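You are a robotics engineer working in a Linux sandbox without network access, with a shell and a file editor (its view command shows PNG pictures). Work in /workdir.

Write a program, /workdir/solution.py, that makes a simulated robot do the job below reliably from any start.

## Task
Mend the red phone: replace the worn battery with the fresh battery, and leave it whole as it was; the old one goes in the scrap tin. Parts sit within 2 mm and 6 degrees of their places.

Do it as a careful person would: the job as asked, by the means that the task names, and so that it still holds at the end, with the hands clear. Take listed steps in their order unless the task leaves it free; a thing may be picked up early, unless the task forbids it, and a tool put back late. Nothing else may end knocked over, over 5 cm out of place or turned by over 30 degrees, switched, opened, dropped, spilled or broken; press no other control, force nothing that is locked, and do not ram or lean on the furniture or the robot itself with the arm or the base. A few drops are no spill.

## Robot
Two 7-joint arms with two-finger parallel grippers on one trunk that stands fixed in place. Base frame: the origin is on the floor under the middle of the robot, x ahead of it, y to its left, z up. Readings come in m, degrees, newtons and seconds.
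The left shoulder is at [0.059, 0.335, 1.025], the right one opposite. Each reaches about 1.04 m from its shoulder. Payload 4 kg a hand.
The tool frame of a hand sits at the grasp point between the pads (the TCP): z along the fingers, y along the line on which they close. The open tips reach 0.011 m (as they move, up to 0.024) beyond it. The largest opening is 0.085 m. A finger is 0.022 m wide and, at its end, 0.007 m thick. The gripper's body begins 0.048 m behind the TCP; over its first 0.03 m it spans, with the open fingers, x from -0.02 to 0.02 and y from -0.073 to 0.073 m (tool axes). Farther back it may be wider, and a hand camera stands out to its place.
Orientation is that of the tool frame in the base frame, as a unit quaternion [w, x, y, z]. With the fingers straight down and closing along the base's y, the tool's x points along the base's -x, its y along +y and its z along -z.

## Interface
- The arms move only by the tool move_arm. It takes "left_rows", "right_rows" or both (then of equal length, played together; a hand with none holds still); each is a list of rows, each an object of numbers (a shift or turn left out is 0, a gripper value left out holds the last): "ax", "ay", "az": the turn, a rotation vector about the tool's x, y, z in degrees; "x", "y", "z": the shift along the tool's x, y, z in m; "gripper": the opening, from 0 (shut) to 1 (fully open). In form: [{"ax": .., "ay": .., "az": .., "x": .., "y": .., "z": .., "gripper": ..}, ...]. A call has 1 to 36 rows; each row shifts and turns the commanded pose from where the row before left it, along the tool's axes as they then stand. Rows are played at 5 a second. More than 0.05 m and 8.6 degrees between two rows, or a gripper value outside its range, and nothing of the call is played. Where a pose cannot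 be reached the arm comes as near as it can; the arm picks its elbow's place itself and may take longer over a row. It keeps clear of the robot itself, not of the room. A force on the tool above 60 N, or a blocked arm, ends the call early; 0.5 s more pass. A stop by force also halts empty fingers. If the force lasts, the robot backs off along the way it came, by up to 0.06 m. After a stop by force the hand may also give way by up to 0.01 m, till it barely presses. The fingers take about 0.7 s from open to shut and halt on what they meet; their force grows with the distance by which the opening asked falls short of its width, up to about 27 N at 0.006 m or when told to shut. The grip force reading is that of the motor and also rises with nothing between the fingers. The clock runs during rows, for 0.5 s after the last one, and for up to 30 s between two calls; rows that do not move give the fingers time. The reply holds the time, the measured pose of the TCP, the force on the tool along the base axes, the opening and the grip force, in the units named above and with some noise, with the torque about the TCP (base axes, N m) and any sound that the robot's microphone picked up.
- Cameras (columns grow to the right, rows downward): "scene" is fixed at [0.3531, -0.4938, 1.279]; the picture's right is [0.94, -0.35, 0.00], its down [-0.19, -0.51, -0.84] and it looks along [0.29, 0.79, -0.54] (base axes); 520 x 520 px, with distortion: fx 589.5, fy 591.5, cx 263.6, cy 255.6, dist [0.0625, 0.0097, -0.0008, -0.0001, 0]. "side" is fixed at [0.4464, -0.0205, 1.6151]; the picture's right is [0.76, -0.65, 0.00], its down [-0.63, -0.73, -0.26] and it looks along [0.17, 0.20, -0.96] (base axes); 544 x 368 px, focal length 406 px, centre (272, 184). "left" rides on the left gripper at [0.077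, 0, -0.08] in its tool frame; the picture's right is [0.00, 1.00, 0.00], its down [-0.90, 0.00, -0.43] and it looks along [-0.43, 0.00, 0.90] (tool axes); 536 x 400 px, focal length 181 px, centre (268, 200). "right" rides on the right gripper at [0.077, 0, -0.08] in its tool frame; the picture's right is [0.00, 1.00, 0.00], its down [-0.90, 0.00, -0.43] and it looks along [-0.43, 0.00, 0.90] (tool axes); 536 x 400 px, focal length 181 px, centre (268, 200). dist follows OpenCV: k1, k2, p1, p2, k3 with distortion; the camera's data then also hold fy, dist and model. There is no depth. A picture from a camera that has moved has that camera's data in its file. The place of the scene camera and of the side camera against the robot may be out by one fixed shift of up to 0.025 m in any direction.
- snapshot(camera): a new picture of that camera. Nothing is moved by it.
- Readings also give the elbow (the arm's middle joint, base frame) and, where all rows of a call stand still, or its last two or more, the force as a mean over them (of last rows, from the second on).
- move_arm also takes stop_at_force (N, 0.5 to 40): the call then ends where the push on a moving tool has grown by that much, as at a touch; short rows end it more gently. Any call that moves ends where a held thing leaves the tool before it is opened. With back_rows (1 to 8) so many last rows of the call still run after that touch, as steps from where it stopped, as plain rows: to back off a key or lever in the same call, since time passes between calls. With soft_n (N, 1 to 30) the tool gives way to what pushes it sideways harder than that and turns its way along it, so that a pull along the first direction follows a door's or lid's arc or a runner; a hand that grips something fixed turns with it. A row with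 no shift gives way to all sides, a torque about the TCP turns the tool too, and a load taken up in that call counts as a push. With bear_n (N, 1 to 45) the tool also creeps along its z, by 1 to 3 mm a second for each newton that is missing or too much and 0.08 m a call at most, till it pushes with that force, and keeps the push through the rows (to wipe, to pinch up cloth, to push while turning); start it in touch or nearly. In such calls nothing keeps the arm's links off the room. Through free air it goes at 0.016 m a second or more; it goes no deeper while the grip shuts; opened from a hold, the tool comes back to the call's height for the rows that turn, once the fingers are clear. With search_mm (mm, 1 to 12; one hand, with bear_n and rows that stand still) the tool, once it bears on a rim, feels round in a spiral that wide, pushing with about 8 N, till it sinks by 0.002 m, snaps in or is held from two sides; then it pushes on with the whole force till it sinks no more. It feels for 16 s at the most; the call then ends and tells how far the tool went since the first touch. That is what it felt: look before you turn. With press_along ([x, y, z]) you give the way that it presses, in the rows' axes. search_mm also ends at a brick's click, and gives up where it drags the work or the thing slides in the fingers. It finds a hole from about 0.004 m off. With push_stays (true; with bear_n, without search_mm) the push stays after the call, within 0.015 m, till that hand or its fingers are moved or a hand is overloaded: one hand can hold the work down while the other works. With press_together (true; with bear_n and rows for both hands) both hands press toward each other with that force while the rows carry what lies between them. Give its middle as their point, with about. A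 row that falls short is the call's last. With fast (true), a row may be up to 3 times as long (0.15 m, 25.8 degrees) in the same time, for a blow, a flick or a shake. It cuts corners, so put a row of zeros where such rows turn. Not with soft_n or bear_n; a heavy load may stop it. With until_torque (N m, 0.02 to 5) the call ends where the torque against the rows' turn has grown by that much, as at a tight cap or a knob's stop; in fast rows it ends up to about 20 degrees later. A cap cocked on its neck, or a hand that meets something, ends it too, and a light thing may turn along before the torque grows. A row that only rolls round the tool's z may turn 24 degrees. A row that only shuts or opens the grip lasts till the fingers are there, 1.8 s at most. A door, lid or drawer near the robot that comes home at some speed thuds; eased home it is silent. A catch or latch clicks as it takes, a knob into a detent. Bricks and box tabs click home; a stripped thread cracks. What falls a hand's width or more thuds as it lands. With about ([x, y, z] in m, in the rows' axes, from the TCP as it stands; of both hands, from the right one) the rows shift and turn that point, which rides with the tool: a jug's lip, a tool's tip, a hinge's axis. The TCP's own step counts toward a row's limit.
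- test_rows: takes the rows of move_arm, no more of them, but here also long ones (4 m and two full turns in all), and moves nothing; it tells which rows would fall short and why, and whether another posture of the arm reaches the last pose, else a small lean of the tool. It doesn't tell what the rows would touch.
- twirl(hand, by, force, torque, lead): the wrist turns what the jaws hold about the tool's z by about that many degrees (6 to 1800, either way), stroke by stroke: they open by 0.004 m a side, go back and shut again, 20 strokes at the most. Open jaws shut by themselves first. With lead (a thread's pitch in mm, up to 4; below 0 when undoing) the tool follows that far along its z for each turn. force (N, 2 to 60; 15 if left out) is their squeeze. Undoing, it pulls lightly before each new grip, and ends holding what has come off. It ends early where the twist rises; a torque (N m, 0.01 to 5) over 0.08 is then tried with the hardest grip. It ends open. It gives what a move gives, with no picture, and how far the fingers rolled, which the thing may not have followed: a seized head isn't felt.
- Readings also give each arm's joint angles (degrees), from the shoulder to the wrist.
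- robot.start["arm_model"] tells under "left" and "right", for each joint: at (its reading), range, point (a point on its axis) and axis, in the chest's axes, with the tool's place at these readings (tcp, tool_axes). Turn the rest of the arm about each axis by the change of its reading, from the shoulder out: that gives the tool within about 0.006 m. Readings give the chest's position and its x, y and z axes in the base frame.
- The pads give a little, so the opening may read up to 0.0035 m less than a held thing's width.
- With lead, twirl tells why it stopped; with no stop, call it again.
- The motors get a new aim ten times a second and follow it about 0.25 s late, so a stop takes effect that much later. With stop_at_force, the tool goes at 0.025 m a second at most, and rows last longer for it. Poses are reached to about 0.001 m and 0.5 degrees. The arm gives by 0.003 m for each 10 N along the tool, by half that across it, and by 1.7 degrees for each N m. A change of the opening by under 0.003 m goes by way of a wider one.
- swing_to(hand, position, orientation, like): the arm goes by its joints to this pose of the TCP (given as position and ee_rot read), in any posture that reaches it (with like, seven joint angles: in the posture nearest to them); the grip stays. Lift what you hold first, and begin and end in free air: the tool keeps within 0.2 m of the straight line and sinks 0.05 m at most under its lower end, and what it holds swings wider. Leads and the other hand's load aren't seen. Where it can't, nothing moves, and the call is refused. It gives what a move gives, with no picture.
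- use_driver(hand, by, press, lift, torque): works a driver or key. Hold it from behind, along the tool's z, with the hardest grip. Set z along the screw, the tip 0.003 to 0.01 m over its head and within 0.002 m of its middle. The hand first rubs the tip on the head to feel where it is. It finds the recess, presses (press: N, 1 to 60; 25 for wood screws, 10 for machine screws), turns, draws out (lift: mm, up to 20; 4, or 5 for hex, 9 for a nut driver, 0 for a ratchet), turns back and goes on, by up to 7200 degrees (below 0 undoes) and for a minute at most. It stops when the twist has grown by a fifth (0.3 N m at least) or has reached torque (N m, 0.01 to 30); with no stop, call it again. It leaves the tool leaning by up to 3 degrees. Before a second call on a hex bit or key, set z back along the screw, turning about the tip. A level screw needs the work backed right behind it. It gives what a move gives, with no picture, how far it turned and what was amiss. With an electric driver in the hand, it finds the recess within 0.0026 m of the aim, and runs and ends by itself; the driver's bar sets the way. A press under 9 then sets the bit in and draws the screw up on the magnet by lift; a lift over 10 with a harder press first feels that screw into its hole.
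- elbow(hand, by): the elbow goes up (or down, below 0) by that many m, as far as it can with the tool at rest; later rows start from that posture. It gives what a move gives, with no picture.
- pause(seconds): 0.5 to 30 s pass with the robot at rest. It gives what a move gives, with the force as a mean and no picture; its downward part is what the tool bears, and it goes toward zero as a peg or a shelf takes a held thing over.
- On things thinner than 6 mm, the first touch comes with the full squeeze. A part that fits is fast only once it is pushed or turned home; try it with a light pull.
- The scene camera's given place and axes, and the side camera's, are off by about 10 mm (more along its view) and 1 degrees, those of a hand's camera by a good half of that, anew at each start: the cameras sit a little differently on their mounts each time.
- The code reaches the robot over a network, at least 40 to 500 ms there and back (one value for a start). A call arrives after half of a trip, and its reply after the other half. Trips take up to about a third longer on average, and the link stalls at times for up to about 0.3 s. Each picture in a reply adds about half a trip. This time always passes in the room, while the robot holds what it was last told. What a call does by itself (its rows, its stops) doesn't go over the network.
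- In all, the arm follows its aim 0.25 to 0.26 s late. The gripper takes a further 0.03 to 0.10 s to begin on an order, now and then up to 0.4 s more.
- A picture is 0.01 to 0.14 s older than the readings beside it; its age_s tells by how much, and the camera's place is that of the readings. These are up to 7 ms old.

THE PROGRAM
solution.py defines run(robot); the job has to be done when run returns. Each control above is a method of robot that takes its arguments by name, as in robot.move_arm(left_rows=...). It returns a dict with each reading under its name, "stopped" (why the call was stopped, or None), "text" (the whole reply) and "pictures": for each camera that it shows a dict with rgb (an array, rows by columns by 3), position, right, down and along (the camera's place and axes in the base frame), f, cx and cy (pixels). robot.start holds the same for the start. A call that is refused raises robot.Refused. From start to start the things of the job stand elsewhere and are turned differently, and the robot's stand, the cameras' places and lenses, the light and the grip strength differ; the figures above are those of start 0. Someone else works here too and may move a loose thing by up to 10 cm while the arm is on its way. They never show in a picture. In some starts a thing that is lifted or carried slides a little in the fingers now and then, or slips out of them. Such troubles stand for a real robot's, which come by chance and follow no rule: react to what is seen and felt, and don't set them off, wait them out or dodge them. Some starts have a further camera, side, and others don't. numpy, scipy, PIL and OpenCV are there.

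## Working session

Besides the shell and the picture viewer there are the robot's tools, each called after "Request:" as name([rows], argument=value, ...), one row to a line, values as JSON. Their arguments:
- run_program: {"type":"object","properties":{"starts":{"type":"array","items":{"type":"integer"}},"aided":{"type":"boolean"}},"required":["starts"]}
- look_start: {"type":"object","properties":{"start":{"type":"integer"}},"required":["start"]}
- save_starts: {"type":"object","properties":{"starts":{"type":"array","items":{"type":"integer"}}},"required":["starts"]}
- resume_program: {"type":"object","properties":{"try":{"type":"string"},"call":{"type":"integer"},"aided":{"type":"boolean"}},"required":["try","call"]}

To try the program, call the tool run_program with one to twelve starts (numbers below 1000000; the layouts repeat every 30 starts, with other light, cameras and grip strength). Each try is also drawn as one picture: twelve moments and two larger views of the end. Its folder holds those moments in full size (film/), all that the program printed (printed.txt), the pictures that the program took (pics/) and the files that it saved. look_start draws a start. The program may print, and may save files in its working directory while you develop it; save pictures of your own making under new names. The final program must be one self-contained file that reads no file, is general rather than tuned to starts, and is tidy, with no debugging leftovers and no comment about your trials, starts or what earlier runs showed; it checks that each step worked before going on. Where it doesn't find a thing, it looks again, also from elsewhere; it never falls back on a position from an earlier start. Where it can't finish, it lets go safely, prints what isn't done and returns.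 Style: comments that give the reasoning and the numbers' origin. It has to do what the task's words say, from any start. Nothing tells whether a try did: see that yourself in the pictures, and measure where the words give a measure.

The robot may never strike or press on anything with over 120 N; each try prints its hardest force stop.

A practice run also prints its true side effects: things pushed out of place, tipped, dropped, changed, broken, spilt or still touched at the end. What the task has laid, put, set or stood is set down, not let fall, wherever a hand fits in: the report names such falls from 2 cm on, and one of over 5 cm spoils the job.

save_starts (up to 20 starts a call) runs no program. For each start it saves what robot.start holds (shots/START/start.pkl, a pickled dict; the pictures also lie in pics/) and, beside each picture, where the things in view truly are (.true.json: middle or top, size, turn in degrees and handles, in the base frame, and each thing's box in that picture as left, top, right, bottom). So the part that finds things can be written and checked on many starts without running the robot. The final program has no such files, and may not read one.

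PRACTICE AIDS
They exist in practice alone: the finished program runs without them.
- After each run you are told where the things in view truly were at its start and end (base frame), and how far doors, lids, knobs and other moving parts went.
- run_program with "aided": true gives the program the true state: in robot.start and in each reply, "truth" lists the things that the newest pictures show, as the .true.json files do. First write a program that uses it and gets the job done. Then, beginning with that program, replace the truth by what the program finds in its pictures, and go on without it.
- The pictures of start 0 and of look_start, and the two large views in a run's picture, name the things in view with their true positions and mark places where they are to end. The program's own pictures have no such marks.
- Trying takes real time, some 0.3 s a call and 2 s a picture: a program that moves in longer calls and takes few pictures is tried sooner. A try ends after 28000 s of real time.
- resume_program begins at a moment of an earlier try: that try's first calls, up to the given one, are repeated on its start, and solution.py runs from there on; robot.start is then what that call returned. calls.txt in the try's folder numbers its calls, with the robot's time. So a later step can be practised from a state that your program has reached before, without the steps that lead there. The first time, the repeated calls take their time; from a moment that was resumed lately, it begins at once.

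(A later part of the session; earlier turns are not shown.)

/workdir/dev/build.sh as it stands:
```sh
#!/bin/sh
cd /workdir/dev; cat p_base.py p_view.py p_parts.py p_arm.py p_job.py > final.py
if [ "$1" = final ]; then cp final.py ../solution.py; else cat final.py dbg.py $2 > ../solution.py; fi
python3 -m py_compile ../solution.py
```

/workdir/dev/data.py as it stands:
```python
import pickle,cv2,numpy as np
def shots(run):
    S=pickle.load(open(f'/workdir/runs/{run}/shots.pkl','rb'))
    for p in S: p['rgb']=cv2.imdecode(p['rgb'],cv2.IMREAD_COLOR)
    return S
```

```bash
cd /workdir/dev; cat p_job.py
```

```text
# -------------------------------------------------------------------------------------------------
# The job
# -------------------------------------------------------------------------------------------------

# A work bench's usual height. It only guides the first search; the true height is then felt.
USUAL_BENCH = 0.74
# Parts travel with their underside this far above the bench, 10 mm over the tin's rim. Should one
# slip, it falls too short a way to come to harm or to turn over.
TRAVEL_HEIGHT = 40 * MM
# The fingers open this much wider than a part, and are told to shut this much narrower. That gives
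# the full squeeze, yet keeps them from snapping shut on a part that slips and flipping it.
FINGER_PLAY, SQUEEZE = 8 * MM, 8 * MM
# Two fingertips this far apart press on any of the parts without tipping it.
PRESSING_GAP = 20 * MM
TRIES = 8


class Repair:
    """The state of the work: where things were last seen, and what the left hand holds."""

    def __init__(self, robot):
        self.robot, self.arm = robot, Arm(robot, "left")
        self.bench = USUAL_BENCH
        self.phone = self.tin = self.spot = None
        self.last_seen = {}
        self.held = self.in_hand = None

    # ---- Getting ready ----

    def get_ready(self):
        # The left arm reaches across the middle, so the right one waits before its own shoulder.
        Arm(self.robot, "right").move(pointing_down((0.40, -0.33, 1.05)))
        # With the elbow straight up the arm keeps clear of the door on its left.
        self.arm.swing(pointing_down((0.54, 0.22, 0.98)), like=[14, 35, 0, 75, 0, 70, 165])
        for x, y in ((0.56, 0.13), (0.56, -0.02), (0.54, 0.26), (0.64, 0.13)):
            self.arm.move(pointing_down((x, y, self.bench + 0.24), max(0, least_yaw((x, y))), 20), gap=OPEN)
            view = self.arm.look()
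            shell = SHELL.find(view, frame((x + 0.12, y, self.bench + PHONE_TOP)), radius=0.25, turn=180)
            if shell is not None and self.measure_camera(view, shell):
                break
        else:
            raise Stuck("the red phone is not to be seen")
        self.last_seen = {part: self.phone @ part.seat for part in (SHELL, STRAP, WORN)}

    def measure_camera(self, view, shell):
        """Measures the camera's mount and the phone's pose together. Tells whether they agree.

        Turning the hand shows where its axis lies in the picture, shifting it shows the camera's
        roll, and touching the shell tells the shell's height from the camera's.
        """
        arm = self.arm
        sightings = SHELL.sight([view], shell, 1.5)[0]
        self.phone = level((*shell[:2, 3], self.bench + PHONE_TOP), yaw_of(shell))
        far = [((0, 0, 110), 0), ((0, 0, 90), 70)]
        near = [((0, 0, 35), 0), ((0, 50, 60), 10), ((0, -50, 60), 0), ((-50, 0, 60), 80), ((10, 0, 45), 125)]
        for stations in (far, near):
            for offset, yaw in stations:
                view = self.look_from(carry_points(self.phone, np.array(offset) * MM), yaw)
                shell = SHELL.find(view, self.phone, radius=40 * MM, turn=12)
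                if shell is not None:
                    sightings += SHELL.sight([view], shell, 1.5)[0]
                    self.fit_camera(sightings)
            if len(sightings) < len(stations) + 1:
                return False
            if stations is far:
                top = self.press_on(self.phone, uncertainty=25 * MM)
                if top is None:
                    return False
                self.bench = top - PHONE_TOP
                self.fit_camera(sightings)
        return np.median(np.abs(misfit(sightings, self.phone))) < 0.6

    def fit_camera(self, sightings):
        camera = self.arm.camera
        # The mount is good to about 7 mm (more along the view) and 1 degree.
        spread = np.array([7, 7, 12, 1, 1, 1])

        def cost(values):
            camera.mount = camera.stated @ frame(values[:3] * MM, values[3:6])
            self.phone = level((*values[6:8] * MM, self.bench + PHONE_TOP), values[8])
            return np.r_[softened(misfit(sightings, self.phone), 1.0) / 2, values[:6] / spread]

        error = inverse(camera.stated) @ camera.mount
        start = np.r_[error[:3, 3] / MM, turn_of(error), self.phone[:2, 3] / MM, yaw_of(self.phone)]
        cost(least_squares(cost, start, method="lm").x)

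    # ---- Looking ----

    def look_from(self, position, yaw, pitch=0):
        """Takes the open hand to a place at a safe height, and looks."""
        yaw = max(yaw, least_yaw(position) - 12)
        pitch += least_pitch(pointing_down(position, yaw, pitch))
        self.rise()
        self.arm.move(pointing_down(position, yaw, pitch), gap=OPEN)
        return self.arm.look()

    def look_over(self, pose, yaw):
        """Looks from 50 mm above a part, with the tips above the tin's rim."""
        return self.look_from((*pose[:2, 3], max(pose[2, 3] + 50 * MM, self.bench + 60 * MM)), yaw)

    def survey(self):
        """Views of the bench from before the jig, slanted so that the tin's label shows."""
        for offset in ((-0.16, 0.12, 0.11), (-0.11, -0.06, 0.16)):
            yield self.look_from(self.phone[:3, 3] + offset, 0, pitch=20)

    def locate_tin(self, views):
        """Takes the tin's pose from these views or, failing that, from further ones."""
        further = (self.look_from(self.phone[:3, 3] + offset, yaw, pitch=20) for offset, yaw in (
            ((-0.22, 0.18, 0.08), 10), ((-0.22, 0.06, 0.08), 10), ((-0.16, 0.0, 0.1), 50), ((-0.2, -0.1, 0.1), 0)))
        for view in chain(views, further):
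            tin = find_tin(view, self.phone[:3, 3] + (-0.09, 0.1, 0), 0.22, self.bench)
            if tin is not None:
                self.tin = tin
                return
        raise Stuck("the scrap tin is not to be seen")

    def search(self, part):
        """Yields rough poses of a part: where it was last seen, then what views from higher up show."""
        if part in self.last_seen:
            yield self.last_seen[part]
        last = self.last_seen.get(part, self.phone)[:3, 3]
        for offset, height, yaw in (((0, 0), 100, 0), ((0, 0), 100, 90), ((0, 0), 100, 180),
                                    ((0, -90), 120, 0), ((0, 90), 120, 10), ((-90, 0), 120, 0),
                                    ((-90, -110), 120, 0), ((-90, 110), 120, 10), ((90, 0), 100, 0),
                                    ((0, -50), 90, 60), ((0, 50), 90, 60), ((-70, 0), 90, 60)):
            # The hand stays before the leaflet and away from the door.
            around = np.clip(last[:2] + np.array(offset) * MM - self.phone[:2, 3], (-0.2, -0.2), (0.03, 0.2))
            view = self.look_from((*self.phone[:2, 3] + around, self.bench + height * MM), yaw)
            pose = part.find_anyhow(view, view.tool[:3, 3], 0.11, self.bench)
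            if pose is not None:
                yield pose

    @staticmethod
    def grip_yaw(pose):
        """The tool's yaw for gripping across a part, out of the two that do."""
        least = least_yaw(pose[:3, 3]) - 14
        return (yaw_of(pose) - least) % 180 + least

    def measure(self, part, pose):
        """Measures a part near a pose from two sides, for its height and tilt. None if it isn't there."""
        yaw, views, middles = self.grip_yaw(pose), [], []
        for side in (60 if yaw < 45 else -60, 0):
            views.append(self.look_over(pose, yaw + side))
            pose = part.find(views[-1], pose, radius=30 * MM, turn=24)
            if pose is None:
                return None
            middles.append(pose[:3, 3])
        pose = part.fit(views, frame(crossing(views, middles), turn_of(pose)))
        if pose is None:
            return None
        # In its seat, a part's height is better known than it can be seen.
        seat = self.phone @ part.seat
        if np.linalg.norm(pose[:3, 3] - seat[:3, 3]) < 2 * MM and tilt_of(pose) < 5:
            return level((*pose[:2, 3], seat[2, 3]), yaw_of(pose))
        return part.settled(pose)

    def locate(self, part):
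        """The exact pose of a part. The hand ends above it."""
        for rough in self.search(part):
            pose = self.measure(part, rough)
            if pose is not None:
                self.last_seen[part] = pose
                return pose
        raise Stuck(f"the {part.name} is not to be seen")

    # ---- Handling ----

    def rise(self):
        """Goes straight up till the fingertips, and what they hold, can travel."""
        lowest = self.arm.tip_height
        if self.held:
            lowest = min(lowest, self.held.corners(self.arm.pose @ self.in_hand, 0)[:, 2].min())
        short = self.bench + TRAVEL_HEIGHT - lowest
        if short > 2 * MM:
            self.arm.move(raised(self.arm.aim, short), step=10 * MM)

    @staticmethod
    def tips_over(pose, height):
        """The tool's pose with the fingertips that high over the middle of a part."""
        above = pointing_down(pose[:3, 3] + (0, 0, tip_reach(PRESSING_GAP) + height), Repair.grip_yaw(pose))
        return above @ frame(turn=(0, -least_pitch(above), 0))

    def press_on(self, pose, uncertainty=5 * MM):
        """Presses on the middle of a part with the fingertips. Gives the height felt, or None."""
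        above = self.tips_over(pose, uncertainty)
        self.arm.move(raised(above, 15 * MM), gap=PRESSING_GAP)
        self.arm.move(above)
        height = None
        if self.arm.feel_down(2 * uncertainty + 2 * MM):
            self.arm.press()
            # Pitched fingers touch with the corner of their 22 mm wide tips.
            tips = carry_points(self.arm.pose, [(side * 11 * MM, 0, tip_reach(self.arm.gap)) for side in (-1, 1)])
            height = tips[:, 2].min()
        self.arm.move(raised(above, 15 * MM), step=10 * MM)
        return height

    def check_grip(self):
        if self.arm.gap < self.held.width - 3 * MM:
            raise Mishap(f"the {self.held.name} slipped from the fingers")

    def measure_grip(self):
        """Sees how the part sits between the fingers, as it may have slid."""
        self.check_grip()
        part, view = self.held, self.arm.look()
        pose = part.fit([view], self.arm.pose @ self.in_hand)
        if pose is None:
            pose = part.find(view, self.arm.pose @ self.in_hand, radius=20 * MM, turn=0)
        if pose is None:
            raise Mishap(f"the {part.name} does not show between the fingers")
        self.in_hand = inverse(self.arm.pose) @ part.settled(pose)

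    def reach_round(self, part, pose, goal):
        """Brings the fingers down on both sides of a part. Tells whether they found room."""
        arm = self.arm
        before = goal @ frame((0, 0, -12 * MM))
        self.rise()
        arm.move(raised(before, arm.aim[2, 3] - before[2, 3]))
        if arm.move(before, step=5 * MM, gap=part.width + FINGER_PLAY, stop_at=4):
            return False
        still = part.fit([arm.look()], pose)
        if still is None or np.linalg.norm((inverse(pose) @ still)[:2, 3]) > 3 * MM:
            raise Mishap(f"the {part.name} has moved")
        # The parts are thin, so the depth must be right to 0.5 mm: come down anew till it is.
        for _ in range(6):
            touched = arm.move(goal, step=2 * MM, stop_at=4) or arm.push > 3
            _, across, deeper = (inverse(goal) @ arm.pose)[:3, 3]
            if touched or (abs(across) < 1 * MM and -0.5 * MM < deeper < 0.8 * MM):
                break
            arm.move(goal @ frame((0, 0, -3 * MM)))
        return (inverse(goal) @ arm.pose)[2, 3] > -0.35 * part.bite

    def grip(self, part, pose, destination, along):
        """Tries to grip a part across its width, so far along it. Tells whether it holds."""
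        arm = self.arm
        turned = wrapped(self.grip_yaw(pose) - yaw_of(pose))
        upright = pointing_down((along, 0, tip_reach(part.width) - part.bite), turned)
        pitch = least_pitch(*(raised(place @ upright, 30 * MM) for place in (pose, destination)))
        # Pitched fingers are raised by what the corner of their tips hangs lower.
        tips = (along, 0, 11 * MM * np.sin(np.radians(abs(pitch))) - part.bite)
        goal = pose @ pointing_down(tips, turned, pitch) @ frame((0, 0, -tip_reach(part.width)))
        if not self.reach_round(part, pose, goal):
            return False
        # Shut in one go, the tips can ride up over a thin edge.
        arm.set_gap(part.width + 3 * MM, part.width - 1 * MM, part.width - 4.5 * MM, part.width - SQUEEZE)
        if abs(arm.gap - part.width) > 3 * MM:
            raise Mishap(f"the fingers missed the {part.name}")
        self.held, self.in_hand = part, inverse(arm.pose) @ pose
        return True

    def slide_clear(self, part, pose):
        """Draws a part toward the open bench under the fingertips, away from what hems it in."""
        shift = FreeBench(list(self.survey()), self.phone, self.bench).way_out(part, pose)
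        above = self.tips_over(pose, 15 * MM)
        self.arm.move(raised(above, self.arm.aim[2, 3] - above[2, 3]), gap=PRESSING_GAP)
        self.arm.move(above, step=10 * MM, stop_at=4)
        if self.arm.feel_down(20 * MM):
            self.arm.draw(shift)
            self.last_seen[part] = frame(shift) @ pose

    def pick(self, part, pose, destination):
        """Grips a part and pulls it straight up."""
        if part.period == 180:
            pose = pose @ spin(wrapped(self.grip_yaw(pose) - yaw_of(pose)))
        # Where something is in the fingers' way, there may be room further along. A steep hand would
        # bring its camera down to the jig.
        if tilt_of(pose) > 30 or not any(self.grip(part, pose, destination, share * part.length)
                                         for share in (0, 0.2, -0.2)):
            self.slide_clear(part, pose)
            raise Mishap(f"the fingers found no room beside the {part.name}")
        # The catches let go at under 10 N; a much harder pull means that something is caught.
        if self.arm.move(raised(self.arm.aim, 10 * MM), step=2 * MM, stop_at=20):
            self.check_grip()
            raise Mishap(f"the {part.name} does not come up")
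        self.rise()
        self.measure_grip()

    def bring(self, pose, **options):
        """Moves the held part to a pose. Tells whether it was stopped on the way."""
        stopped = self.arm.move(pose @ inverse(self.in_hand), **options)
        self.check_grip()
        return stopped

    def bring_over(self, pose):
        """Carries the held part to above a pose, at travelling height, and sees how it sits."""
        self.rise()
        self.bring(raised(pose, self.bench + TRAVEL_HEIGHT + self.held.thickness - pose[2, 3]))
        self.measure_grip()

    def height_over(self, pose):
        return (self.arm.pose @ self.in_hand)[2, 3] - pose[2, 3]

    def release(self):
        part = self.held
        self.last_seen[part] = levelled(self.arm.pose @ self.in_hand)
        self.held = None
        self.arm.set_gap(part.width + FINGER_PLAY)
        self.rise()

    def let_go(self):
        """After a mishap: puts back what is still between the fingers, opens them and rises."""
        if self.held and self.arm.gap > self.held.width - 3 * MM:
            origin = self.last_seen[self.held] @ inverse(self.in_hand)
            if distance(origin, self.arm.pose) > 5 * MM:
                self.rise()
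                self.arm.move(raised(origin, self.arm.aim[2, 3] - origin[2, 3]))
            self.arm.move(raised(origin, -5 * MM), step=2 * MM, stop_at=3)
        if self.held:
            self.release()
        elif self.arm.tip_height < self.bench + TRAVEL_HEIGHT:
            self.arm.set_gap(min(self.arm.gap + FINGER_PLAY, OPEN))
            self.rise()

    def set_down(self, pose):
        """Lowers the held part onto a resting pose, and lets go once it is borne at that height."""
        touched = self.bring(raised(pose, 6 * MM), step=5 * MM, stop_at=4) or self.arm.feel_down(12 * MM)
        self.check_grip()
        if not touched or abs(self.height_over(pose)) > 2.2 * MM:
            raise Mishap(f"the place for the {self.held.name} does not feel as it looked")
        self.release()

    def see(self, part):
        """The part's pose, if it lies about where it was last let go."""
        pose = self.last_seen[part]
        view = self.look_over(pose, self.grip_yaw(pose))
        found = part.find(view, pose, radius=20 * MM, turn=18)
        if found is None:
            raise Mishap(f"the {part.name} is not where it was put")
        # One view tells the distance poorly: slide along the line of sight to the height felt.
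        ray = found[:3, 3] - view.eye[:3, 3]
        return frame(ray * (pose[2, 3] - found[2, 3]) / ray[2]) @ found

    # ---- The steps ----

    def on_bench(self, part, pose):
        return tilt_of(pose) < 1 and abs(pose[2, 3] - part.thickness - self.bench) < 2 * MM

    def in_tin(self, pose):
        inside = np.abs(WORN.corners(inverse(self.tin) @ pose, 0)[:, :2]) < TIN_HALF_SIZE + 3 * MM
        return inside.all() and pose[2, 3] < self.bench + 20 * MM

    def lay_aside(self, part):
        # A spot is kept over a slip, after which the part itself may hide it.
        if self.spot is None:
            views = list(self.survey())
            self.locate_tin(views)
            bench = FreeBench(views, self.phone, self.bench)
            # The tin's floor looks like the bench, and the fingers grow thicker up to its rim.
            bench.block(self.tin, TIN_HALF_SIZE + 8 * MM)
            self.spot = bench.spot(part)
        pose = self.locate(part)
        if not self.on_bench(part, pose):
            self.pick(part, pose, self.spot)
            self.bring_over(self.spot)
            spot, self.spot = self.spot, None
            self.set_down(spot)
            self.see(part)
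        self.spot = None

    def scrap(self, part):
        self.locate_tin(self.survey())
        pose = self.locate(part)
        if self.in_tin(pose):
            return
        # In the middle of the tin, the battery and the fingers fit at any turn.
        middle = self.tin[:3, 3] + (0, 0, part.thickness)
        place = level(middle, max(yaw_of(self.phone), least_yaw(middle)))
        self.pick(part, pose, place)
        self.bring_over(place)
        self.set_down(place)
        pose = self.see(part)
        # The tin is loose, and may have been moved meanwhile.
        self.locate_tin(self.survey())
        if not self.in_tin(pose):
            raise Mishap(f"the {part.name} is not in the tin")

    def put_on(self, part):
        arm, seat = self.arm, self.phone @ part.seat
        self.pick(part, self.locate(part), seat)
        self.bring_over(seat)
        arm.latched = False
        # A seat takes a part from about 1 mm off. After two misses, try a little to each side.
        for nudge in ((0, 0), (0, 0), (0.7, 0), (-0.7, 0), (0, 0.6), (0, -0.6)):
            target = seat @ frame((*np.array(nudge) * MM, 0))
            self.bring(raised(target, 9 * MM), step=5 * MM)
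            self.measure_grip()
            self.bring(raised(target, 9 * MM))
            self.bring(raised(target, -3 * MM), step=1.5 * MM, stop_at=3)
            if not arm.latched:
                arm.press()
                self.check_grip()
            # So near its seat without a snap, it is the fingertips that bear: press it home after.
            if arm.latched or self.height_over(seat) < 1 * MM:
                break
        self.release()
        # Opening the fingers can pop a part loose again, so it is always pressed home.
        height = self.press_on(seat)
        pose = self.see(part)
        if height is None or abs(height - seat[2, 3]) > 1 * MM or not arm.latched:
            raise Mishap(f"the {part.name} did not snap home")
        if distance(pose, seat) > 2 * MM or abs(wrapped(yaw_of(pose) - yaw_of(seat), part.period)) > 3:
            raise Mishap(f"the {part.name} sits askew")

    def withdraw(self):
        self.let_go()
        if self.phone is not None:
            self.look_from(self.phone[:3, 3] + (-0.12, 0.05, 0.18), 0)


def run(robot):
    repair = Repair(robot)
    steps = [("take off the back shell", repair.lay_aside, SHELL),
             ("take off the strap", repair.lay_aside, STRAP),
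             ("put the worn battery in the scrap tin", repair.scrap, WORN),
             ("put in the fresh battery", repair.put_on, FRESH),
             ("put on the strap", repair.put_on, STRAP),
             ("put on the back shell", repair.put_on, SHELL)]
    try:
        repair.get_ready()
        while steps:
            words, step, part = steps[0]
            for _ in range(TRIES):
                try:
                    step(part)
                    break
                except Mishap as mishap:
                    print(f"To {words}: {mishap}.")
                    repair.let_go()
            else:
                raise Stuck(f"{TRIES} goes failed")
            steps.pop(0)
        print("The phone is mended.")
    except (Stuck, robot.Refused) as reason:
        print(f"Stopped: {reason}. Not done: {'; '.join(words for words, _, _ in steps)}.")
    repair.withdraw()
```

```bash
cd /workdir/dev; cat dbg.py drop.py common.py; ls ../runs | tail -30
```

```text
# ======================= development only =======================
import pickle as _pickle, time as _time, traceback as _tb, builtins as _b
_LOG = open('log.txt', 'w'); _SHOTS = []; _ST = {'truth': {}, 't': 0, 'n': 0, 'emax': 0, 'rep': None}
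def _log(*a): _b.print('%6.1f #%d' % (_ST['t'], _ST['n']), *a, file=_LOG, flush=True)
def print(*a):
    _log('PRINT', *a)
    if not a[0].startswith('To '): _b.print(*a)
_NAMES = {SHELL: 'red back shell', STRAP: 'battery strap', WORN: 'worn battery', FRESH: 'fresh battery'}
def _p(T): return 'None' if T is None else '(%.1f %.1f %.1f y%.1f t%.1f)' % (*T[:3, 3] * 1000, yaw_of(T), tilt_of(T))
def _true(part):
    t = _ST['truth'].get(_NAMES[part])
    return '' if not t else 'true(%d %d %.1f y%d t%d)' % (round(t['centre'][0] * 1000), round(t['centre'][1] * 1000), t['centre'][2] * 1000 + part.thickness * 500, t['yaw'] + 90, t['tilt'])
def _hook(r, name, kw): return getattr(r, name)(**kw)
class _Proxy:
    def __init__(s, r): s.r = r; s.start = r.start; s.Refused = r.Refused
    def __getattr__(s, name):
        def call(**kw):
            rep = _hook(s.r, name, kw); _ST['n'] += 1
            if 'time_s' in rep: _ST['t'] = rep['time_s']; _ST['last'] = rep; _ST['emax'] = max(_ST['emax'], rep['left_elbow'][1])
            if _ST['n'] <= 3: _log('elbow', rep['left_elbow'] if 'left_elbow' in rep else '')
            ex = [l[:90] for l in rep['text'].split('\n') if not l.startswith(('left_', 'right_', 'time_s', 'chest', 'left joints', 'right joints', 'taken'))]
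            if ex: _log('     ', name, [l[:17] if 'as much as was asked' in l or 'grew' in l else l for l in ex], rep.get('left_position'), rep.get('left_ft_force'), rep.get('left_finger_gap'))
            if name == 'snapshot':
                t = rep.get('truth') or []
                if isinstance(t, dict): t = t['things']
                _ST['truth'] = {x['name']: x for x in t}
                R = _ST['rep']; pic = dict(rep['pictures'][kw['camera']])
                tag = '/'.join(f.name for f in _tb.extract_stack() if f.name in Repair.__dict__)
                pic.update(rgb=cv2.imencode('.png', pic['rgb'])[1], tag=tag, tool=R.arm.pose.copy(), gap=R.arm.gap, truth=_ST['truth'], held=R.held and R.held.name, in_hand=R.in_hand, n=_ST['n'], mount=R.arm.camera.mount, stated=R.arm.camera.stated, phone=R.phone, bench=R.bench, part=_ST.get('part'))
                _SHOTS.append(pic)
            return rep
        return call
def _wrap(cls, name, show):
    f = getattr(cls, name)
    def g(s, *a, **k):
        r = f(s, *a, **k); _log(name, show(s, r, *a, **k)); return r
    setattr(cls, name, g)
def _pre(cls, name):
    f = getattr(cls, name)
    def g(s, part, *a):
        _ST['part'] = part.name; _log('==', name, part.name, a, 'elbow max', _ST['emax']); return f(s, part, *a)
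    setattr(cls, name, g)
for _n in ('lay_aside', 'scrap', 'put_on'): _pre(Repair, _n)
_wrap(Repair, 'measure_camera', lambda s, r, *a: '%s %s bench %.4f mount %s %s' % (r, _p(s.phone), s.bench, np.round((inverse(s.arm.camera.stated) @ s.arm.camera.mount)[:3, 3] * 1000, 1), _true(SHELL)))
_wrap(Repair, 'locate_tin', lambda s, r, *a: '%s %s' % (_p(s.tin), {k: _ST['truth'].get('tin', {}).get(k) for k in ('top', 'yaw')}))
_wrap(Repair, 'measure', lambda s, r, part, pose: 'from ' + _p(pose) + ' -> ' + _p(r) + _true(part))
_wrap(Repair, 'reach_round', lambda s, r, part, pose, goal: '%s deeper %.1f F %.1f' % (r, (inverse(goal) @ s.arm.pose)[2, 3] * 1000, s.arm.push))
_wrap(Arm, 'draw', lambda s, r, shift: '%s to %s' % (np.round(shift * 1000), _p(s.pose)))
_wrap(Repair, 'see', lambda s, r, part: _p(r) + _true(part))
_wrap(Repair, 'measure_grip', lambda s, r: '%s %s hand %s' % (_p(s.arm.pose @ s.in_hand), _true(s.held), np.round(s.in_hand[:3, 3] * 1000, 1)))
_wrap(Repair, 'press_on', lambda s, r, pose, **k: 'None' if r is None else '%.1f over, latched %d' % ((r - pose[2, 3]) * 1000, s.arm.latched))
_wrap(Repair, 'height_over', lambda s, r, pose: '%.1f at %s F %.1f' % (r * 1000, _p(s.arm.pose @ s.in_hand), s.arm.push))
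_wrap(Arm, 'set_gap', lambda s, r, *g: '%.1f at %s tips %.1f F %s' % (s.gap * 1000, _p(s.pose), s.tip_height * 1000, _ST['last']['left_ft_force']))
_wrap(FreeBench, 'spot', lambda s, r, part: _p(r))
_init = Repair.__init__
def _i(s, robot): _init(s, robot); _ST['rep'] = s
Repair.__init__ = _i
_run = run
def run(robot):
    t0 = _time.process_time()
    try: _run(_Proxy(robot))
    finally:
        _log('end; elbow max', _ST['emax'], 'cpu %.0f' % (_time.process_time() - t0)); _pickle.dump(_SHOTS, open('shots.pkl', 'wb'))
# drops the held part at random moments, to practise recovery
import random as _random
_P_DROP = 0.012  # per 3 mm of way
TRIES = 12
def _hook(r, name, kw):
    R = _ST['rep']
    if 'rng' not in _ST: _ST['rng'] = _random.Random(int(abs(r.start['left_position'][0] * 1e7 + r.start['left_ft_force'][0] * 1e3 + r.start['left_ft_force'][1] * 1e2)) + _SEED)
    if name == 'move_arm' and R is not None and R.held and R.arm.gap > R.held.width - 0.003 and 'left_rows' in kw and not any('gripper' in x for x in kw['left_rows']):
        rows = [dict(x) for x in kw['left_rows']]
        for k, x in enumerate(rows):
            way = np.linalg.norm([x.get(a, 0) for a in 'xyz'])
            if _ST['rng'].random() < _P_DROP * (0.6 if R.held is SHELL else 1.6) * (np.hypot(x.get('x', 0), x.get('y', 0)) + 0.1 * abs(x.get('z', 0))) / 0.003:
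                rows = rows[:k + 2]; rows[k]['gripper'] = (R.held.width + 0.010) / OPEN
                rep = r.move_arm(**{**kw, 'left_rows': rows})
                rep2 = r.move_arm(left_rows=[{'x': 0.0}] * 2)
                rep3 = r.move_arm(left_rows=[{'gripper': (R.held.width - 0.008) / OPEN}, {'x': 0.0}])
                t = r.snapshot(camera='scene').get('truth') or []
                t = t['things'] if isinstance(t, dict) else t
                _log('DROP', R.held.name, 'at', rep3['left_position'], [(x['centre'], x['yaw'], x['tilt']) for x in t if x['name'] == _NAMES[R.held]])
                rep3['stopped'] = 'dropped'; rep3['text'] += '\n' + '\n'.join(l for l in (rep['text'] + '\n' + rep2['text']).split('\n') if l.startswith('heard'))
                return rep3
    return getattr(r, name)(**kw)
_SEED = 2
import sys,io,contextlib,time,glob; sys.path.insert(0,'/workdir/dev')
from data import *; from mont import mont
exec(open('/workdir/dev/final.py').read())
np.set_printoptions(precision=3,suppress=True,linewidth=170)
OLD=['012_start0','012_start3','012_start4','012_start7','012_start17','012_start23','012_start31','012_start41','011_start12']
PARTS={'red back shell':SHELL,'battery strap':STRAP,'worn battery':WORN,'fresh battery':FRESH}
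BYNAME={p.name:p for p in PARTS.values()}; TN={p:n for n,p in PARTS.items()}
def tf(p):
    if 'tool' in p: return p['tool']
    T=frame(p['tcp']); T[:3,:3]=p['R']; return T
def vw(p,cam=None):
    if cam is None: cam=Camera(p,tf(p)); cam.mount=p['mount']
    return View(cam,p,tf(p),p['gap'])
def true_pose(p,name):
    t=p['truth'][name]
    return level(np.array(t['centre'])+[0,0,PARTS[name].thickness/2],t['yaw']+90)
def u8(a): return a[::-1,::-1].clip(0,255).astype(np.uint8)
def err(pose,ref,period=360):
    return np.r_[(pose[:3,3]-ref[:3,3])*1000,wrapped(yaw_of(pose)-yaw_of(ref),period),tilt_of(pose)]
def ps(T): return 'None' if T is None else '(%.1f %.1f %.1f y%.1f t%.1f)' % (*T[:3, 3] * 1000, yaw_of(T), tilt_of(T))
012_start31
012_start4
012_start41
012_start7
013_start41
014_start41
015_start41
016_start4
017_start10
017_start13
017_start2
017_start5
017_start6
017_start7
017_start8
017_start9
018_start14
018_start15
018_start16
018_start18
018_start19
018_start20
019_start14
019_start19
019_start21
019_start22
019_start24
019_start25
019_start26
019_start27
```

```bash
cd /workdir/dev; ./build.sh dev
```

```text
(no output)
```

Request:
run_program(starts=[100,101,102,103,104,105,106,107,108,109,110,111], aided=true)

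```text
start 100: the program ran to its end; ended at 347 s after 186 calls; force stops 0; side effects: none; picture: runs/020_start100/film.png
truly, at the start (base frame, m): red phone body middle [0.678, 0.1, 0.765], turned -90.0 degrees; fresh battery middle [0.683, 0.003, 0.754], turned -88.0 degrees; red back shell middle [0.678, 0.1, 0.768], turned -90.0 degrees; tin top [0.67, 0.27, 0.744], turned -120.0 degrees; blue phone middle [0.585, -0.206, 0.756], turned -90.0 degrees; new screen middle [0.585, -0.114, 0.753], turned -90.0 degrees; door lever middle [0.339, 0.572, 1.021], turned to -0.0 degrees (shut 0.0, open 40.0); press parts mat middle [0.662, -0.16, 0.746], turned -90.0 degrees; pressure plate middle [0.739, -0.114, 0.756], turned -90.0 degrees; yellow rubber pad middle [0.739, -0.206, 0.754], turned -90.0 degrees; battery mat middle [0.683, 0.003, 0.746], turned -88.0 degrees; scrap tin middle [0.67, 0.27, 0.755], turned -120.0 degrees; screen press leaflet middle [0.882, -0.345, 0.885], turned -90.0 degrees
truly, at the end (base frame, m): red phone body middle [0.678, 0.1, 0.765], turned -90.0 degrees; fresh battery middle [0.671, 0.1, 0.766], turned -90.0 degrees; red back shell middle [0.678, 0.1, 0.768], turned -90.0 degrees; worn battery middle [0.668, 0.269, 0.746], turned -90.0 degrees; tin top [0.67, 0.27, 0.744], turned -120.0 degrees; scrap tin middle [0.67, 0.27, 0.755], turned -120.0 degrees; battery mat middle [0.683, 0.003, 0.746], turned -88.0 degrees; red phone leaflet middle [0.866, 0.199, 0.885], turned -88.0 degrees; new screen middle [0.585, -0.114, 0.753], turned -90.0 degrees; blue phone middle [0.585, -0.206, 0.756], turned -90.0 degrees; pressure plate middle [0.739, -0.114, 0.756], turned -90.0 degrees; press parts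 mat middle [0.662, -0.16, 0.746], turned -90.0 degrees; yellow rubber pad middle [0.739, -0.206, 0.754], turned -90.0 degrees
truly, parts that move: door lever turns from 0 (shut) to 40 (open) degrees: -0 at the start, -0 to -0 on the way, -0 at the end
The phone is mended.

start 101: the program ran to its end; ended at 347 s after 200 calls; force stops 0; side effects: none; picture: runs/020_start101/film.png
truly, at the start (base frame, m): red phone body middle [0.678, 0.05, 0.765], turned -90.0 degrees; fresh battery middle [0.657, -0.061, 0.754], turned -93.0 degrees; red back shell middle [0.678, 0.05, 0.768], turned -90.0 degrees; tin top [0.648, 0.165, 0.744], turned -97.0 degrees; new screen middle [0.585, -0.164, 0.753], turned -90.0 degrees; blue phone middle [0.585, -0.256, 0.756], turned -90.0 degrees; press parts mat middle [0.662, -0.21, 0.746], turned -90.0 degrees; door lever middle [0.339, 0.522, 1.021], turned to -0.0 degrees (shut 0.0, open 40.0); battery mat middle [0.657, -0.061, 0.746], turned -93.0 degrees; pressure plate middle [0.739, -0.164, 0.756], turned -90.0 degrees; yellow rubber pad middle [0.739, -0.256, 0.754], turned -90.0 degrees; scrap tin middle [0.648, 0.165, 0.755], turned -97.0 degrees
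truly, at the end (base frame, m): red phone body middle [0.678, 0.05, 0.765], turned -90.0 degrees; fresh battery middle [0.671, 0.05, 0.766], turned -90.0 degrees; red back shell middle [0.678, 0.05, 0.768], turned -90.0 degrees; worn battery middle [0.646, 0.166, 0.746], turned -90.0 degrees; tin top [0.648, 0.165, 0.744], turned -97.0 degrees; scrap tin middle [0.648, 0.165, 0.755], turned -97.0 degrees; battery mat middle [0.657, -0.061, 0.746], turned -93.0 degrees; red phone leaflet middle [0.848, 0.139, 0.885], turned -90.0 degrees; new screen middle [0.585, -0.164, 0.753], turned -90.0 degrees; blue phone middle [0.585, -0.256, 0.756], turned -90.0 degrees; pressure plate middle [0.739, -0.164, 0.756], turned -90.0 degrees; press parts mat middle [0.662, -0.21, 0.746], turned -90.0 degrees; yellow rubber pad middle [0.739, -0.256, 0.754], turned -90.0 degrees
truly, parts that move: door lever turns from 0 (shut) to 40 (open) degrees: -0 at the start, -0 to -0 on the way, -0 at the end
The phone is mended.

start 102: the program ran to its end; ended at 382 s after 184 calls; force stops 0; side effects: none; picture: runs/020_start102/film.png
truly, at the start (base frame, m): red phone body middle [0.678, 0.1, 0.765], turned -90.0 degrees; fresh battery middle [0.736, 0.003, 0.754], turned -88.0 degrees; red back shell middle [0.678, 0.1, 0.768], turned -90.0 degrees; tin top [0.662, 0.274, 0.744], turned -93.0 degrees; new screen middle [0.585, -0.114, 0.753], turned -90.0 degrees; blue phone middle [0.585, -0.206, 0.756], turned -90.0 degrees; door lever middle [0.339, 0.572, 1.021], turned to -0.0 degrees (shut 0.0, open 40.0); press parts mat middle [0.662, -0.16, 0.746], turned -90.0 degrees; scrap tin middle [0.662, 0.274, 0.755], turned -93.0 degrees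; pressure plate middle [0.739, -0.114, 0.756], turned -90.0 degrees; yellow rubber pad middle [0.739, -0.206, 0.754], turned -90.0 degrees; battery mat middle [0.736, 0.003, 0.746], turned -88.0 degrees; red phone leaflet middle [0.855, 0.291, 0.885], turned -89.0 degrees; screen press leaflet middle [0.882, -0.345, 0.885], turned -90.0 degrees
truly, at the end (base frame, m): red phone body middle [0.678, 0.1, 0.765], turned -90.0 degrees; fresh battery middle [0.671, 0.1, 0.766], turned -90.0 degrees; red back shell middle [0.678, 0.1, 0.768], turned -90.0 degrees; worn battery middle [0.662, 0.272, 0.746], turned -90.0 degrees; tin top [0.662, 0.274, 0.744], turned -93.0 degrees; scrap tin middle [0.662, 0.274, 0.755], turned -93.0 degrees; battery mat middle [0.736, 0.003, 0.746], turned -88.0 degrees; new screen middle [0.585, -0.114, 0.753], turned -90.0 degrees; red phone leaflet middle [0.855, 0.291, 0.885], turned -89.0 degrees; blue phone middle [0.585, -0.206, 0.756], turned -90.0 degrees; pressure plate middle [0.739, -0.114, 0.756], turned -90.0 degrees; press parts mat middle [0.662, -0.16, 0.746], turned -90.0 degrees; yellow rubber pad middle [0.739, -0.206, 0.754], turned -90.0 degrees
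truly, parts that move: door lever turns from 0 (shut) to 40 (open) degrees: -0 at the start, -0 to -0 on the way, -0 at the end
The phone is mended.

start 103: the program ran to its end; ended at 355 s after 183 calls; force stops 0; side effects: none; picture: runs/020_start103/film.png
truly, at the start (base frame, m): red phone body middle [0.678, 0.1, 0.765], turned -90.0 degrees; fresh battery middle [0.66, 0.003, 0.754], turned -82.0 degrees; red back shell middle [0.678, 0.1, 0.768], turned -90.0 degrees; tin top [0.633, 0.271, 0.744], turned -100.0 degrees; door lever middle [0.339, 0.572, 1.021], turned to -0.0 degrees (shut 0.0, open 40.0); scrap tin middle [0.633, 0.271, 0.755], turned -100.0 degrees; new screen middle [0.585, -0.114, 0.753], turned -90.0 degrees; blue phone middle [0.585, -0.206, 0.756], turned -90.0 degrees; battery mat middle [0.66, 0.003, 0.746], turned -82.0 degrees; press parts mat middle [0.662, -0.16, 0.746], turned -90.0 degrees; red phone leaflet middle [0.857, 0.252, 0.885], turned -88.0 degrees; pressure plate middle [0.739, -0.114, 0.756], turned -90.0 degrees; yellow rubber pad middle [0.739, -0.206, 0.754], turned -90.0 degrees
truly, at the end (base frame, m): red phone body middle [0.678, 0.1, 0.765], turned -90.0 degrees; fresh battery middle [0.671, 0.1, 0.766], turned -90.0 degrees; red back shell middle [0.678, 0.1, 0.768], turned -90.0 degrees; worn battery middle [0.634, 0.271, 0.746], turned -90.0 degrees; tin top [0.633, 0.271, 0.744], turned -100.0 degrees; scrap tin middle [0.633, 0.271, 0.755], turned -100.0 degrees; battery mat middle [0.66, 0.003, 0.746], turned -82.0 degrees; red phone leaflet middle [0.857, 0.252, 0.885], turned -88.0 degrees; new screen middle [0.585, -0.114, 0.753], turned -90.0 degrees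; blue phone middle [0.585, -0.206, 0.756], turned -90.0 degrees; pressure plate middle [0.739, -0.114, 0.756], turned -90.0 degrees; press parts mat middle [0.662, -0.16, 0.746], turned -90.0 degrees; yellow rubber pad middle [0.739, -0.206, 0.754], turned -90.0 degrees
truly, parts that move: door lever turns from 0 (shut) to 40 (open) degrees: -0 at the start, -0 to -0 on the way, -0 at the end
The phone is mended.

start 104: the program ran to its end; ended at 361 s after 183 calls; force stops 0; side effects: none; picture: runs/020_start104/film.png
truly, at the start (base frame, m): red phone body middle [0.678, 0.15, 0.765], turned -90.0 degrees; fresh battery middle [0.665, 0.042, 0.754], turned -88.0 degrees; red back shell middle [0.678, 0.15, 0.768], turned -90.0 degrees; tin top [0.615, 0.275, 0.744], turned -94.0 degrees; scrap tin middle [0.615, 0.275, 0.755], turned -94.0 degrees; new screen middle [0.585, -0.064, 0.753], turned -90.0 degrees; red phone leaflet middle [0.861, 0.235, 0.885], turned -87.0 degrees; blue phone middle [0.585, -0.156, 0.756], turned -90.0 degrees; battery mat middle [0.665, 0.042, 0.746], turned -88.0 degrees; press parts mat middle [0.662, -0.11, 0.746], turned -90.0 degrees
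truly, at the end (base frame, m): red phone body middle [0.678, 0.15, 0.765], turned -90.0 degrees; fresh battery middle [0.671, 0.15, 0.766], turned -90.0 degrees; red back shell middle [0.678, 0.15, 0.768], turned -90.0 degrees; worn battery middle [0.614, 0.278, 0.746], turned -90.0 degrees; tin top [0.615, 0.275, 0.744], turned -94.0 degrees; scrap tin middle [0.615, 0.275, 0.755], turned -94.0 degrees; battery mat middle [0.665, 0.042, 0.746], turned -88.0 degrees; red phone leaflet middle [0.861, 0.235, 0.885], turned -87.0 degrees; new screen middle [0.585, -0.064, 0.753], turned -90.0 degrees; pressure plate middle [0.739, -0.064, 0.756], turned -90.0 degrees; press parts mat middle [0.662, -0.11, 0.746], turned -90.0 degrees; blue phone middle [0.585, -0.156, 0.756], turned -90.0 degrees; washer mat middle [0.673, -0.473, 0.746], turned -90.0 degrees; yellow rubber pad middle [0.739, -0.156, 0.754], turned -90.0 degrees
The phone is mended.

start 105: the program ran to its end; ended at 363 s after 191 calls; force stops 0; side effects: none; picture: runs/020_start105/film.png
truly, at the start (base frame, m): red phone body middle [0.678, 0.1, 0.765], turned -90.0 degrees; fresh battery middle [0.617, -0.001, 0.754], turned -88.0 degrees; red back shell middle [0.678, 0.1, 0.768], turned -90.0 degrees; tin top [0.708, 0.253, 0.744], turned -110.0 degrees; new screen middle [0.585, -0.114, 0.753], turned -90.0 degrees; blue phone middle [0.585, -0.206, 0.756], turned -90.0 degrees; press parts mat middle [0.662, -0.16, 0.746], turned -90.0 degrees; scrap tin middle [0.708, 0.253, 0.755], turned -110.0 degrees; battery mat middle [0.617, -0.001, 0.746], turned -88.0 degrees; pressure plate middle [0.739, -0.114, 0.756], turned -90.0 degrees; yellow rubber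 pad middle [0.739, -0.206, 0.754], turned -90.0 degrees; door lever middle [0.339, 0.572, 1.021], turned to -0.0 degrees (shut 0.0, open 40.0); red phone leaflet middle [0.873, 0.169, 0.885], turned -92.0 degrees; screen press leaflet middle [0.882, -0.345, 0.885], turned -90.0 degrees
truly, at the end (base frame, m): red phone body middle [0.678, 0.1, 0.765], turned -90.0 degrees; fresh battery middle [0.671, 0.1, 0.766], turned -90.0 degrees; red back shell middle [0.678, 0.1, 0.768], turned -90.0 degrees; worn battery middle [0.707, 0.268, 0.746], turned -83.0 degrees; tin top [0.708, 0.253, 0.744], turned -110.0 degrees; battery mat middle [0.617, -0.001, 0.746], turned -88.0 degrees; scrap tin middle [0.708, 0.253, 0.755], turned -110.0 degrees; red phone leaflet middle [0.873, 0.169, 0.885], turned -92.0 degrees; new screen middle [0.585, -0.114, 0.753], turned -90.0 degrees; blue phone middle [0.585, -0.206, 0.756], turned -90.0 degrees; pressure plate middle [0.739, -0.114, 0.756], turned -90.0 degrees; press parts mat middle [0.662, -0.16, 0.746], turned -90.0 degrees; yellow rubber pad middle [0.739, -0.206, 0.754], turned -90.0 degrees
truly, parts that move: door lever turns from 0 (shut) to 40 (open) degrees: -0 at the start, -0 to -0 on the way, -0 at the end
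The phone is mended.

start 106: the program ran to its end; ended at 315 s after 181 calls; force stops 0; side effects: none; picture: runs/020_start106/film.png
truly, at the start (base frame, m): red phone body middle [0.678, 0.1, 0.765], turned -90.0 degrees; fresh battery middle [0.626, -0.009, 0.754], turned -85.0 degrees; red back shell middle [0.678, 0.1, 0.768], turned -90.0 degrees; tin top [0.619, 0.215, 0.744], turned -73.0 degrees; door lever middle [0.339, 0.572, 1.021], turned to -0.0 degrees (shut 0.0, open 40.0); scrap tin middle [0.619, 0.215, 0.755], turned -73.0 degrees; new screen middle [0.585, -0.114, 0.753], turned -90.0 degrees; blue phone middle [0.585, -0.206, 0.756], turned -90.0 degrees; battery mat middle [0.626, -0.009, 0.746], turned -85.0 degrees; press parts mat middle [0.662, -0.16, 0.746], turned -90.0 degrees; pressure plate middle [0.739, -0.114, 0.756], turned -90.0 degrees
truly, at the end (base frame, m): red phone body middle [0.678, 0.1, 0.765], turned -90.0 degrees; fresh battery middle [0.671, 0.1, 0.766], turned -90.0 degrees; red back shell middle [0.678, 0.1, 0.768], turned -90.0 degrees; worn battery middle [0.617, 0.215, 0.746], turned -90.0 degrees; tin top [0.619, 0.215, 0.744], turned -73.0 degrees; scrap tin middle [0.619, 0.215, 0.755], turned -73.0 degrees; battery mat middle [0.626, -0.009, 0.746], turned -85.0 degrees; red phone leaflet middle [0.861, 0.199, 0.885], turned -93.0 degrees; new screen middle [0.585, -0.114, 0.753], turned -90.0 degrees; blue phone middle [0.585, -0.206, 0.756], turned -90.0 degrees; pressure plate middle [0.739, -0.114, 0.756], turned -90.0 degrees; press parts mat middle [0.662, -0.16, 0.746], turned -90.0 degrees; yellow rubber pad middle [0.739, -0.206, 0.754], turned -90.0 degrees
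truly, parts that move: door lever turns from 0 (shut) to 40 (open) degrees: -0 at the start, -0 to -0 on the way, -0 at the end
The phone is mended.

start 107: the program ran to its end; ended at 413 s after 204 calls; force stops 0; side effects: none; picture: runs/020_start107/film.png
truly, at the start (base frame, m): red phone body middle [0.728, 0.2, 0.765], turned -90.0 degrees; fresh battery middle [0.749, 0.113, 0.754], turned -93.0 degrees; red back shell middle [0.728, 0.2, 0.768], turned -90.0 degrees; tin top [0.684, 0.306, 0.744], turned -91.0 degrees; scrap tin middle [0.684, 0.306, 0.755], turned -91.0 degrees; new screen middle [0.635, -0.014, 0.753], turned -90.0 degrees; blue phone middle [0.635, -0.106, 0.756], turned -90.0 degrees; battery mat middle [0.749, 0.113, 0.746], turned -93.0 degrees
truly, at the end (base frame, m): red phone body middle [0.728, 0.2, 0.765], turned -90.0 degrees; fresh battery middle [0.721, 0.2, 0.766], turned -90.0 degrees; red back shell middle [0.728, 0.2, 0.768], turned -90.0 degrees; worn battery middle [0.683, 0.303, 0.746], turned -88.0 degrees; tin top [0.684, 0.306, 0.744], turned -91.0 degrees; scrap tin middle [0.684, 0.306, 0.755], turned -91.0 degrees; battery mat middle [0.749, 0.113, 0.746], turned -93.0 degrees; red phone leaflet middle [0.912, 0.299, 0.885], turned -93.0 degrees; new screen middle [0.635, -0.014, 0.753], turned -90.0 degrees; pressure plate middle [0.789, -0.014, 0.756], turned -90.0 degrees; press parts mat middle [0.712, -0.06, 0.746], turned -90.0 degrees; blue phone middle [0.635, -0.106, 0.756], turned -90.0 degrees; yellow rubber pad middle [0.789, -0.106, 0.754], turned -90.0 degrees
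The phone is mended.

start 108: the program ran to its end; ended at 324 s after 185 calls; force stops 0; side effects: none; picture: runs/020_start108/film.png
truly, at the start (base frame, m): red phone body middle [0.678, 0.1, 0.765], turned -90.0 degrees; fresh battery middle [0.617, 0.007, 0.754], turned -96.0 degrees; red back shell middle [0.678, 0.1, 0.768], turned -90.0 degrees; tin top [0.695, 0.243, 0.744], turned -112.0 degrees; scrap tin middle [0.695, 0.243, 0.755], turned -112.0 degrees; new screen middle [0.585, -0.114, 0.753], turned -90.0 degrees; blue phone middle [0.585, -0.206, 0.756], turned -90.0 degrees; door lever middle [0.339, 0.572, 1.021], turned to -0.0 degrees (shut 0.0, open 40.0); red phone leaflet middle [0.87, 0.189, 0.885], turned -89.0 degrees; press parts mat middle [0.662, -0.16, 0.746], turned -90.0 degrees; battery mat middle [0.617, 0.007, 0.746], turned -96.0 degrees; pressure plate middle [0.739, -0.114, 0.756], turned -90.0 degrees; yellow rubber pad middle [0.739, -0.206, 0.754], turned -90.0 degrees
truly, at the end (base frame, m): red phone body middle [0.678, 0.1, 0.765], turned -90.0 degrees; fresh battery middle [0.671, 0.1, 0.766], turned -90.0 degrees; red back shell middle [0.678, 0.1, 0.768], turned -90.0 degrees; worn battery middle [0.693, 0.242, 0.746], turned -90.0 degrees; tin top [0.695, 0.243, 0.744], turned -112.0 degrees; battery mat middle [0.617, 0.007, 0.746], turned -96.0 degrees; scrap tin middle [0.695, 0.243, 0.755], turned -112.0 degrees; red phone leaflet middle [0.87, 0.189, 0.885], turned -89.0 degrees; new screen middle [0.585, -0.114, 0.753], turned -90.0 degrees; blue phone middle [0.585, -0.206, 0.756], turned -90.0 degrees; pressure plate middle [0.739, -0.114, 0.756], turned -90.0 degrees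; press parts mat middle [0.662, -0.16, 0.746], turned -90.0 degrees; yellow rubber pad middle [0.739, -0.206, 0.754], turned -90.0 degrees
truly, parts that move: door lever turns from 0 (shut) to 40 (open) degrees: -0 at the start, -0 to -0 on the way, -0 at the end
The phone is mended.

start 109: the program ran to its end; ended at 402 s after 184 calls; force stops 0; side effects: none; picture: runs/020_start109/film.png
truly, at the start (base frame, m): red phone body middle [0.678, 0.1, 0.765], turned -90.0 degrees; fresh battery middle [0.642, 0.002, 0.754], turned -100.0 degrees; red back shell middle [0.678, 0.1, 0.768], turned -90.0 degrees; tin top [0.649, 0.259, 0.744], turned -71.0 degrees; scrap tin middle [0.649, 0.259, 0.755], turned -71.0 degrees; door lever middle [0.339, 0.572, 1.021], turned to -0.0 degrees (shut 0.0, open 40.0); new screen middle [0.585, -0.114, 0.753], turned -90.0 degrees; blue phone middle [0.585, -0.206, 0.756], turned -90.0 degrees; press parts mat middle [0.662, -0.16, 0.746], turned -90.0 degrees; red phone leaflet middle [0.878, 0.215, 0.885], turned -89.0 degrees; battery mat middle [0.642, 0.002, 0.746], turned -100.0 degrees; pressure plate middle [0.739, -0.114, 0.756], turned -90.0 degrees; yellow rubber pad middle [0.739, -0.206, 0.754], turned -90.0 degrees
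truly, at the end (base frame, m): red phone body middle [0.678, 0.1, 0.765], turned -90.0 degrees; fresh battery middle [0.671, 0.1, 0.766], turned -90.0 degrees; red back shell middle [0.678, 0.1, 0.768], turned -90.0 degrees; worn battery middle [0.648, 0.258, 0.746], turned -90.0 degrees; tin top [0.649, 0.259, 0.744], turned -71.0 degrees; scrap tin middle [0.649, 0.259, 0.755], turned -71.0 degrees; battery mat middle [0.642, 0.002, 0.746], turned -100.0 degrees; new screen middle [0.585, -0.114, 0.753], turned -90.0 degrees; red phone leaflet middle [0.878, 0.215, 0.885], turned -89.0 degrees; blue phone middle [0.585, -0.206, 0.756], turned -90.0 degrees; pressure plate middle [0.739, -0.114, 0.756], turned -90.0 degrees; press parts mat middle [0.662, -0.16, 0.746], turned -90.0 degrees; yellow rubber pad middle [0.739, -0.206, 0.754], turned -90.0 degrees
truly, parts that move: door lever turns from 0 (shut) to 40 (open) degrees: -0 at the start, -0 to -0 on the way, -0 at the end
The phone is mended.

start 110: the program ran to its end; ended at 366 s after 184 calls; force stops 0; side effects: none; picture: runs/020_start110/film.png
truly, at the start (base frame, m): red phone body middle [0.678, 0.05, 0.765], turned -90.0 degrees; fresh battery middle [0.695, -0.043, 0.754], turned -85.0 degrees; red back shell middle [0.678, 0.05, 0.768], turned -90.0 degrees; tin top [0.707, 0.199, 0.744], turned -76.0 degrees; door lever middle [0.339, 0.522, 1.021], turned to -0.0 degrees (shut 0.0, open 40.0); new screen middle [0.585, -0.164, 0.753], turned -90.0 degrees; blue phone middle [0.585, -0.256, 0.756], turned -90.0 degrees; press parts mat middle [0.662, -0.21, 0.746], turned -90.0 degrees; battery mat middle [0.695, -0.043, 0.746], turned -85.0 degrees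; scrap tin middle [0.707, 0.199, 0.755], turned -76.0 degrees; pressure plate middle [0.739, -0.164, 0.756], turned -90.0 degrees; yellow rubber pad middle [0.739, -0.256, 0.754], turned -90.0 degrees
truly, at the end (base frame, m): red phone body middle [0.678, 0.05, 0.765], turned -90.0 degrees; fresh battery middle [0.671, 0.05, 0.766], turned -90.0 degrees; red back shell middle [0.678, 0.05, 0.768], turned -90.0 degrees; worn battery middle [0.708, 0.198, 0.746], turned -90.0 degrees; tin top [0.707, 0.199, 0.744], turned -76.0 degrees; scrap tin middle [0.707, 0.199, 0.755], turned -76.0 degrees; battery mat middle [0.695, -0.043, 0.746], turned -85.0 degrees; new screen middle [0.585, -0.164, 0.753], turned -90.0 degrees; red phone leaflet middle [0.878, 0.212, 0.885], turned -91.0 degrees; blue phone middle [0.585, -0.256, 0.756], turned -90.0 degrees; pressure plate middle [0.739, -0.164, 0.756], turned -90.0 degrees; press parts mat middle [0.662, -0.21, 0.746], turned -90.0 degrees; yellow rubber pad middle [0.739, -0.256, 0.754], turned -90.0 degrees
truly, parts that move: door lever turns from 0 (shut) to 40 (open) degrees: -0 at the start, -0 to -0 on the way, -0 at the end
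The phone is mended.

start 111: the program ran to its end; ended at 829 s after 432 calls; force stops 0; side effects: none; picture: runs/020_start111/film.png
truly, at the start (base frame, m): red phone body middle [0.678, 0.1, 0.765], turned -90.0 degrees; fresh battery middle [0.647, -0.01, 0.754], turned -93.0 degrees; red back shell middle [0.678, 0.1, 0.768], turned -90.0 degrees; tin top [0.654, 0.247, 0.744], turned -87.0 degrees; new screen middle [0.585, -0.114, 0.753], turned -90.0 degrees; scrap tin middle [0.654, 0.247, 0.755], turned -87.0 degrees; blue phone middle [0.585, -0.206, 0.756], turned -90.0 degrees; battery mat middle [0.647, -0.01, 0.746], turned -93.0 degrees; press parts mat middle [0.662, -0.16, 0.746], turned -90.0 degrees; pressure plate middle [0.739, -0.114, 0.756], turned -90.0 degrees; yellow rubber pad middle [0.739, -0.206, 0.754], turned -90.0 degrees
truly, at the end (base frame, m): red phone body middle [0.678, 0.1, 0.765], turned -90.0 degrees; fresh battery middle [0.671, 0.1, 0.766], turned -90.0 degrees; red back shell middle [0.678, 0.1, 0.768], turned -90.0 degrees; worn battery middle [0.653, 0.268, 0.746], turned -88.0 degrees; tin top [0.656, 0.266, 0.744], turned -97.0 degrees; scrap tin middle [0.656, 0.266, 0.755], turned -97.0 degrees; battery mat middle [0.647, -0.012, 0.746], turned -93.0 degrees; red phone leaflet middle [0.868, 0.188, 0.885], turned -88.0 degrees; new screen middle [0.585, -0.114, 0.753], turned -90.0 degrees; blue phone middle [0.585, -0.206, 0.756], turned -90.0 degrees; pressure plate middle [0.739, -0.114, 0.756], turned -90.0 degrees; press parts mat middle [0.662, -0.16, 0.746], turned -90.0 degrees; yellow rubber pad middle [0.739, -0.206, 0.754], turned -90.0 degrees
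The phone is mended.
```

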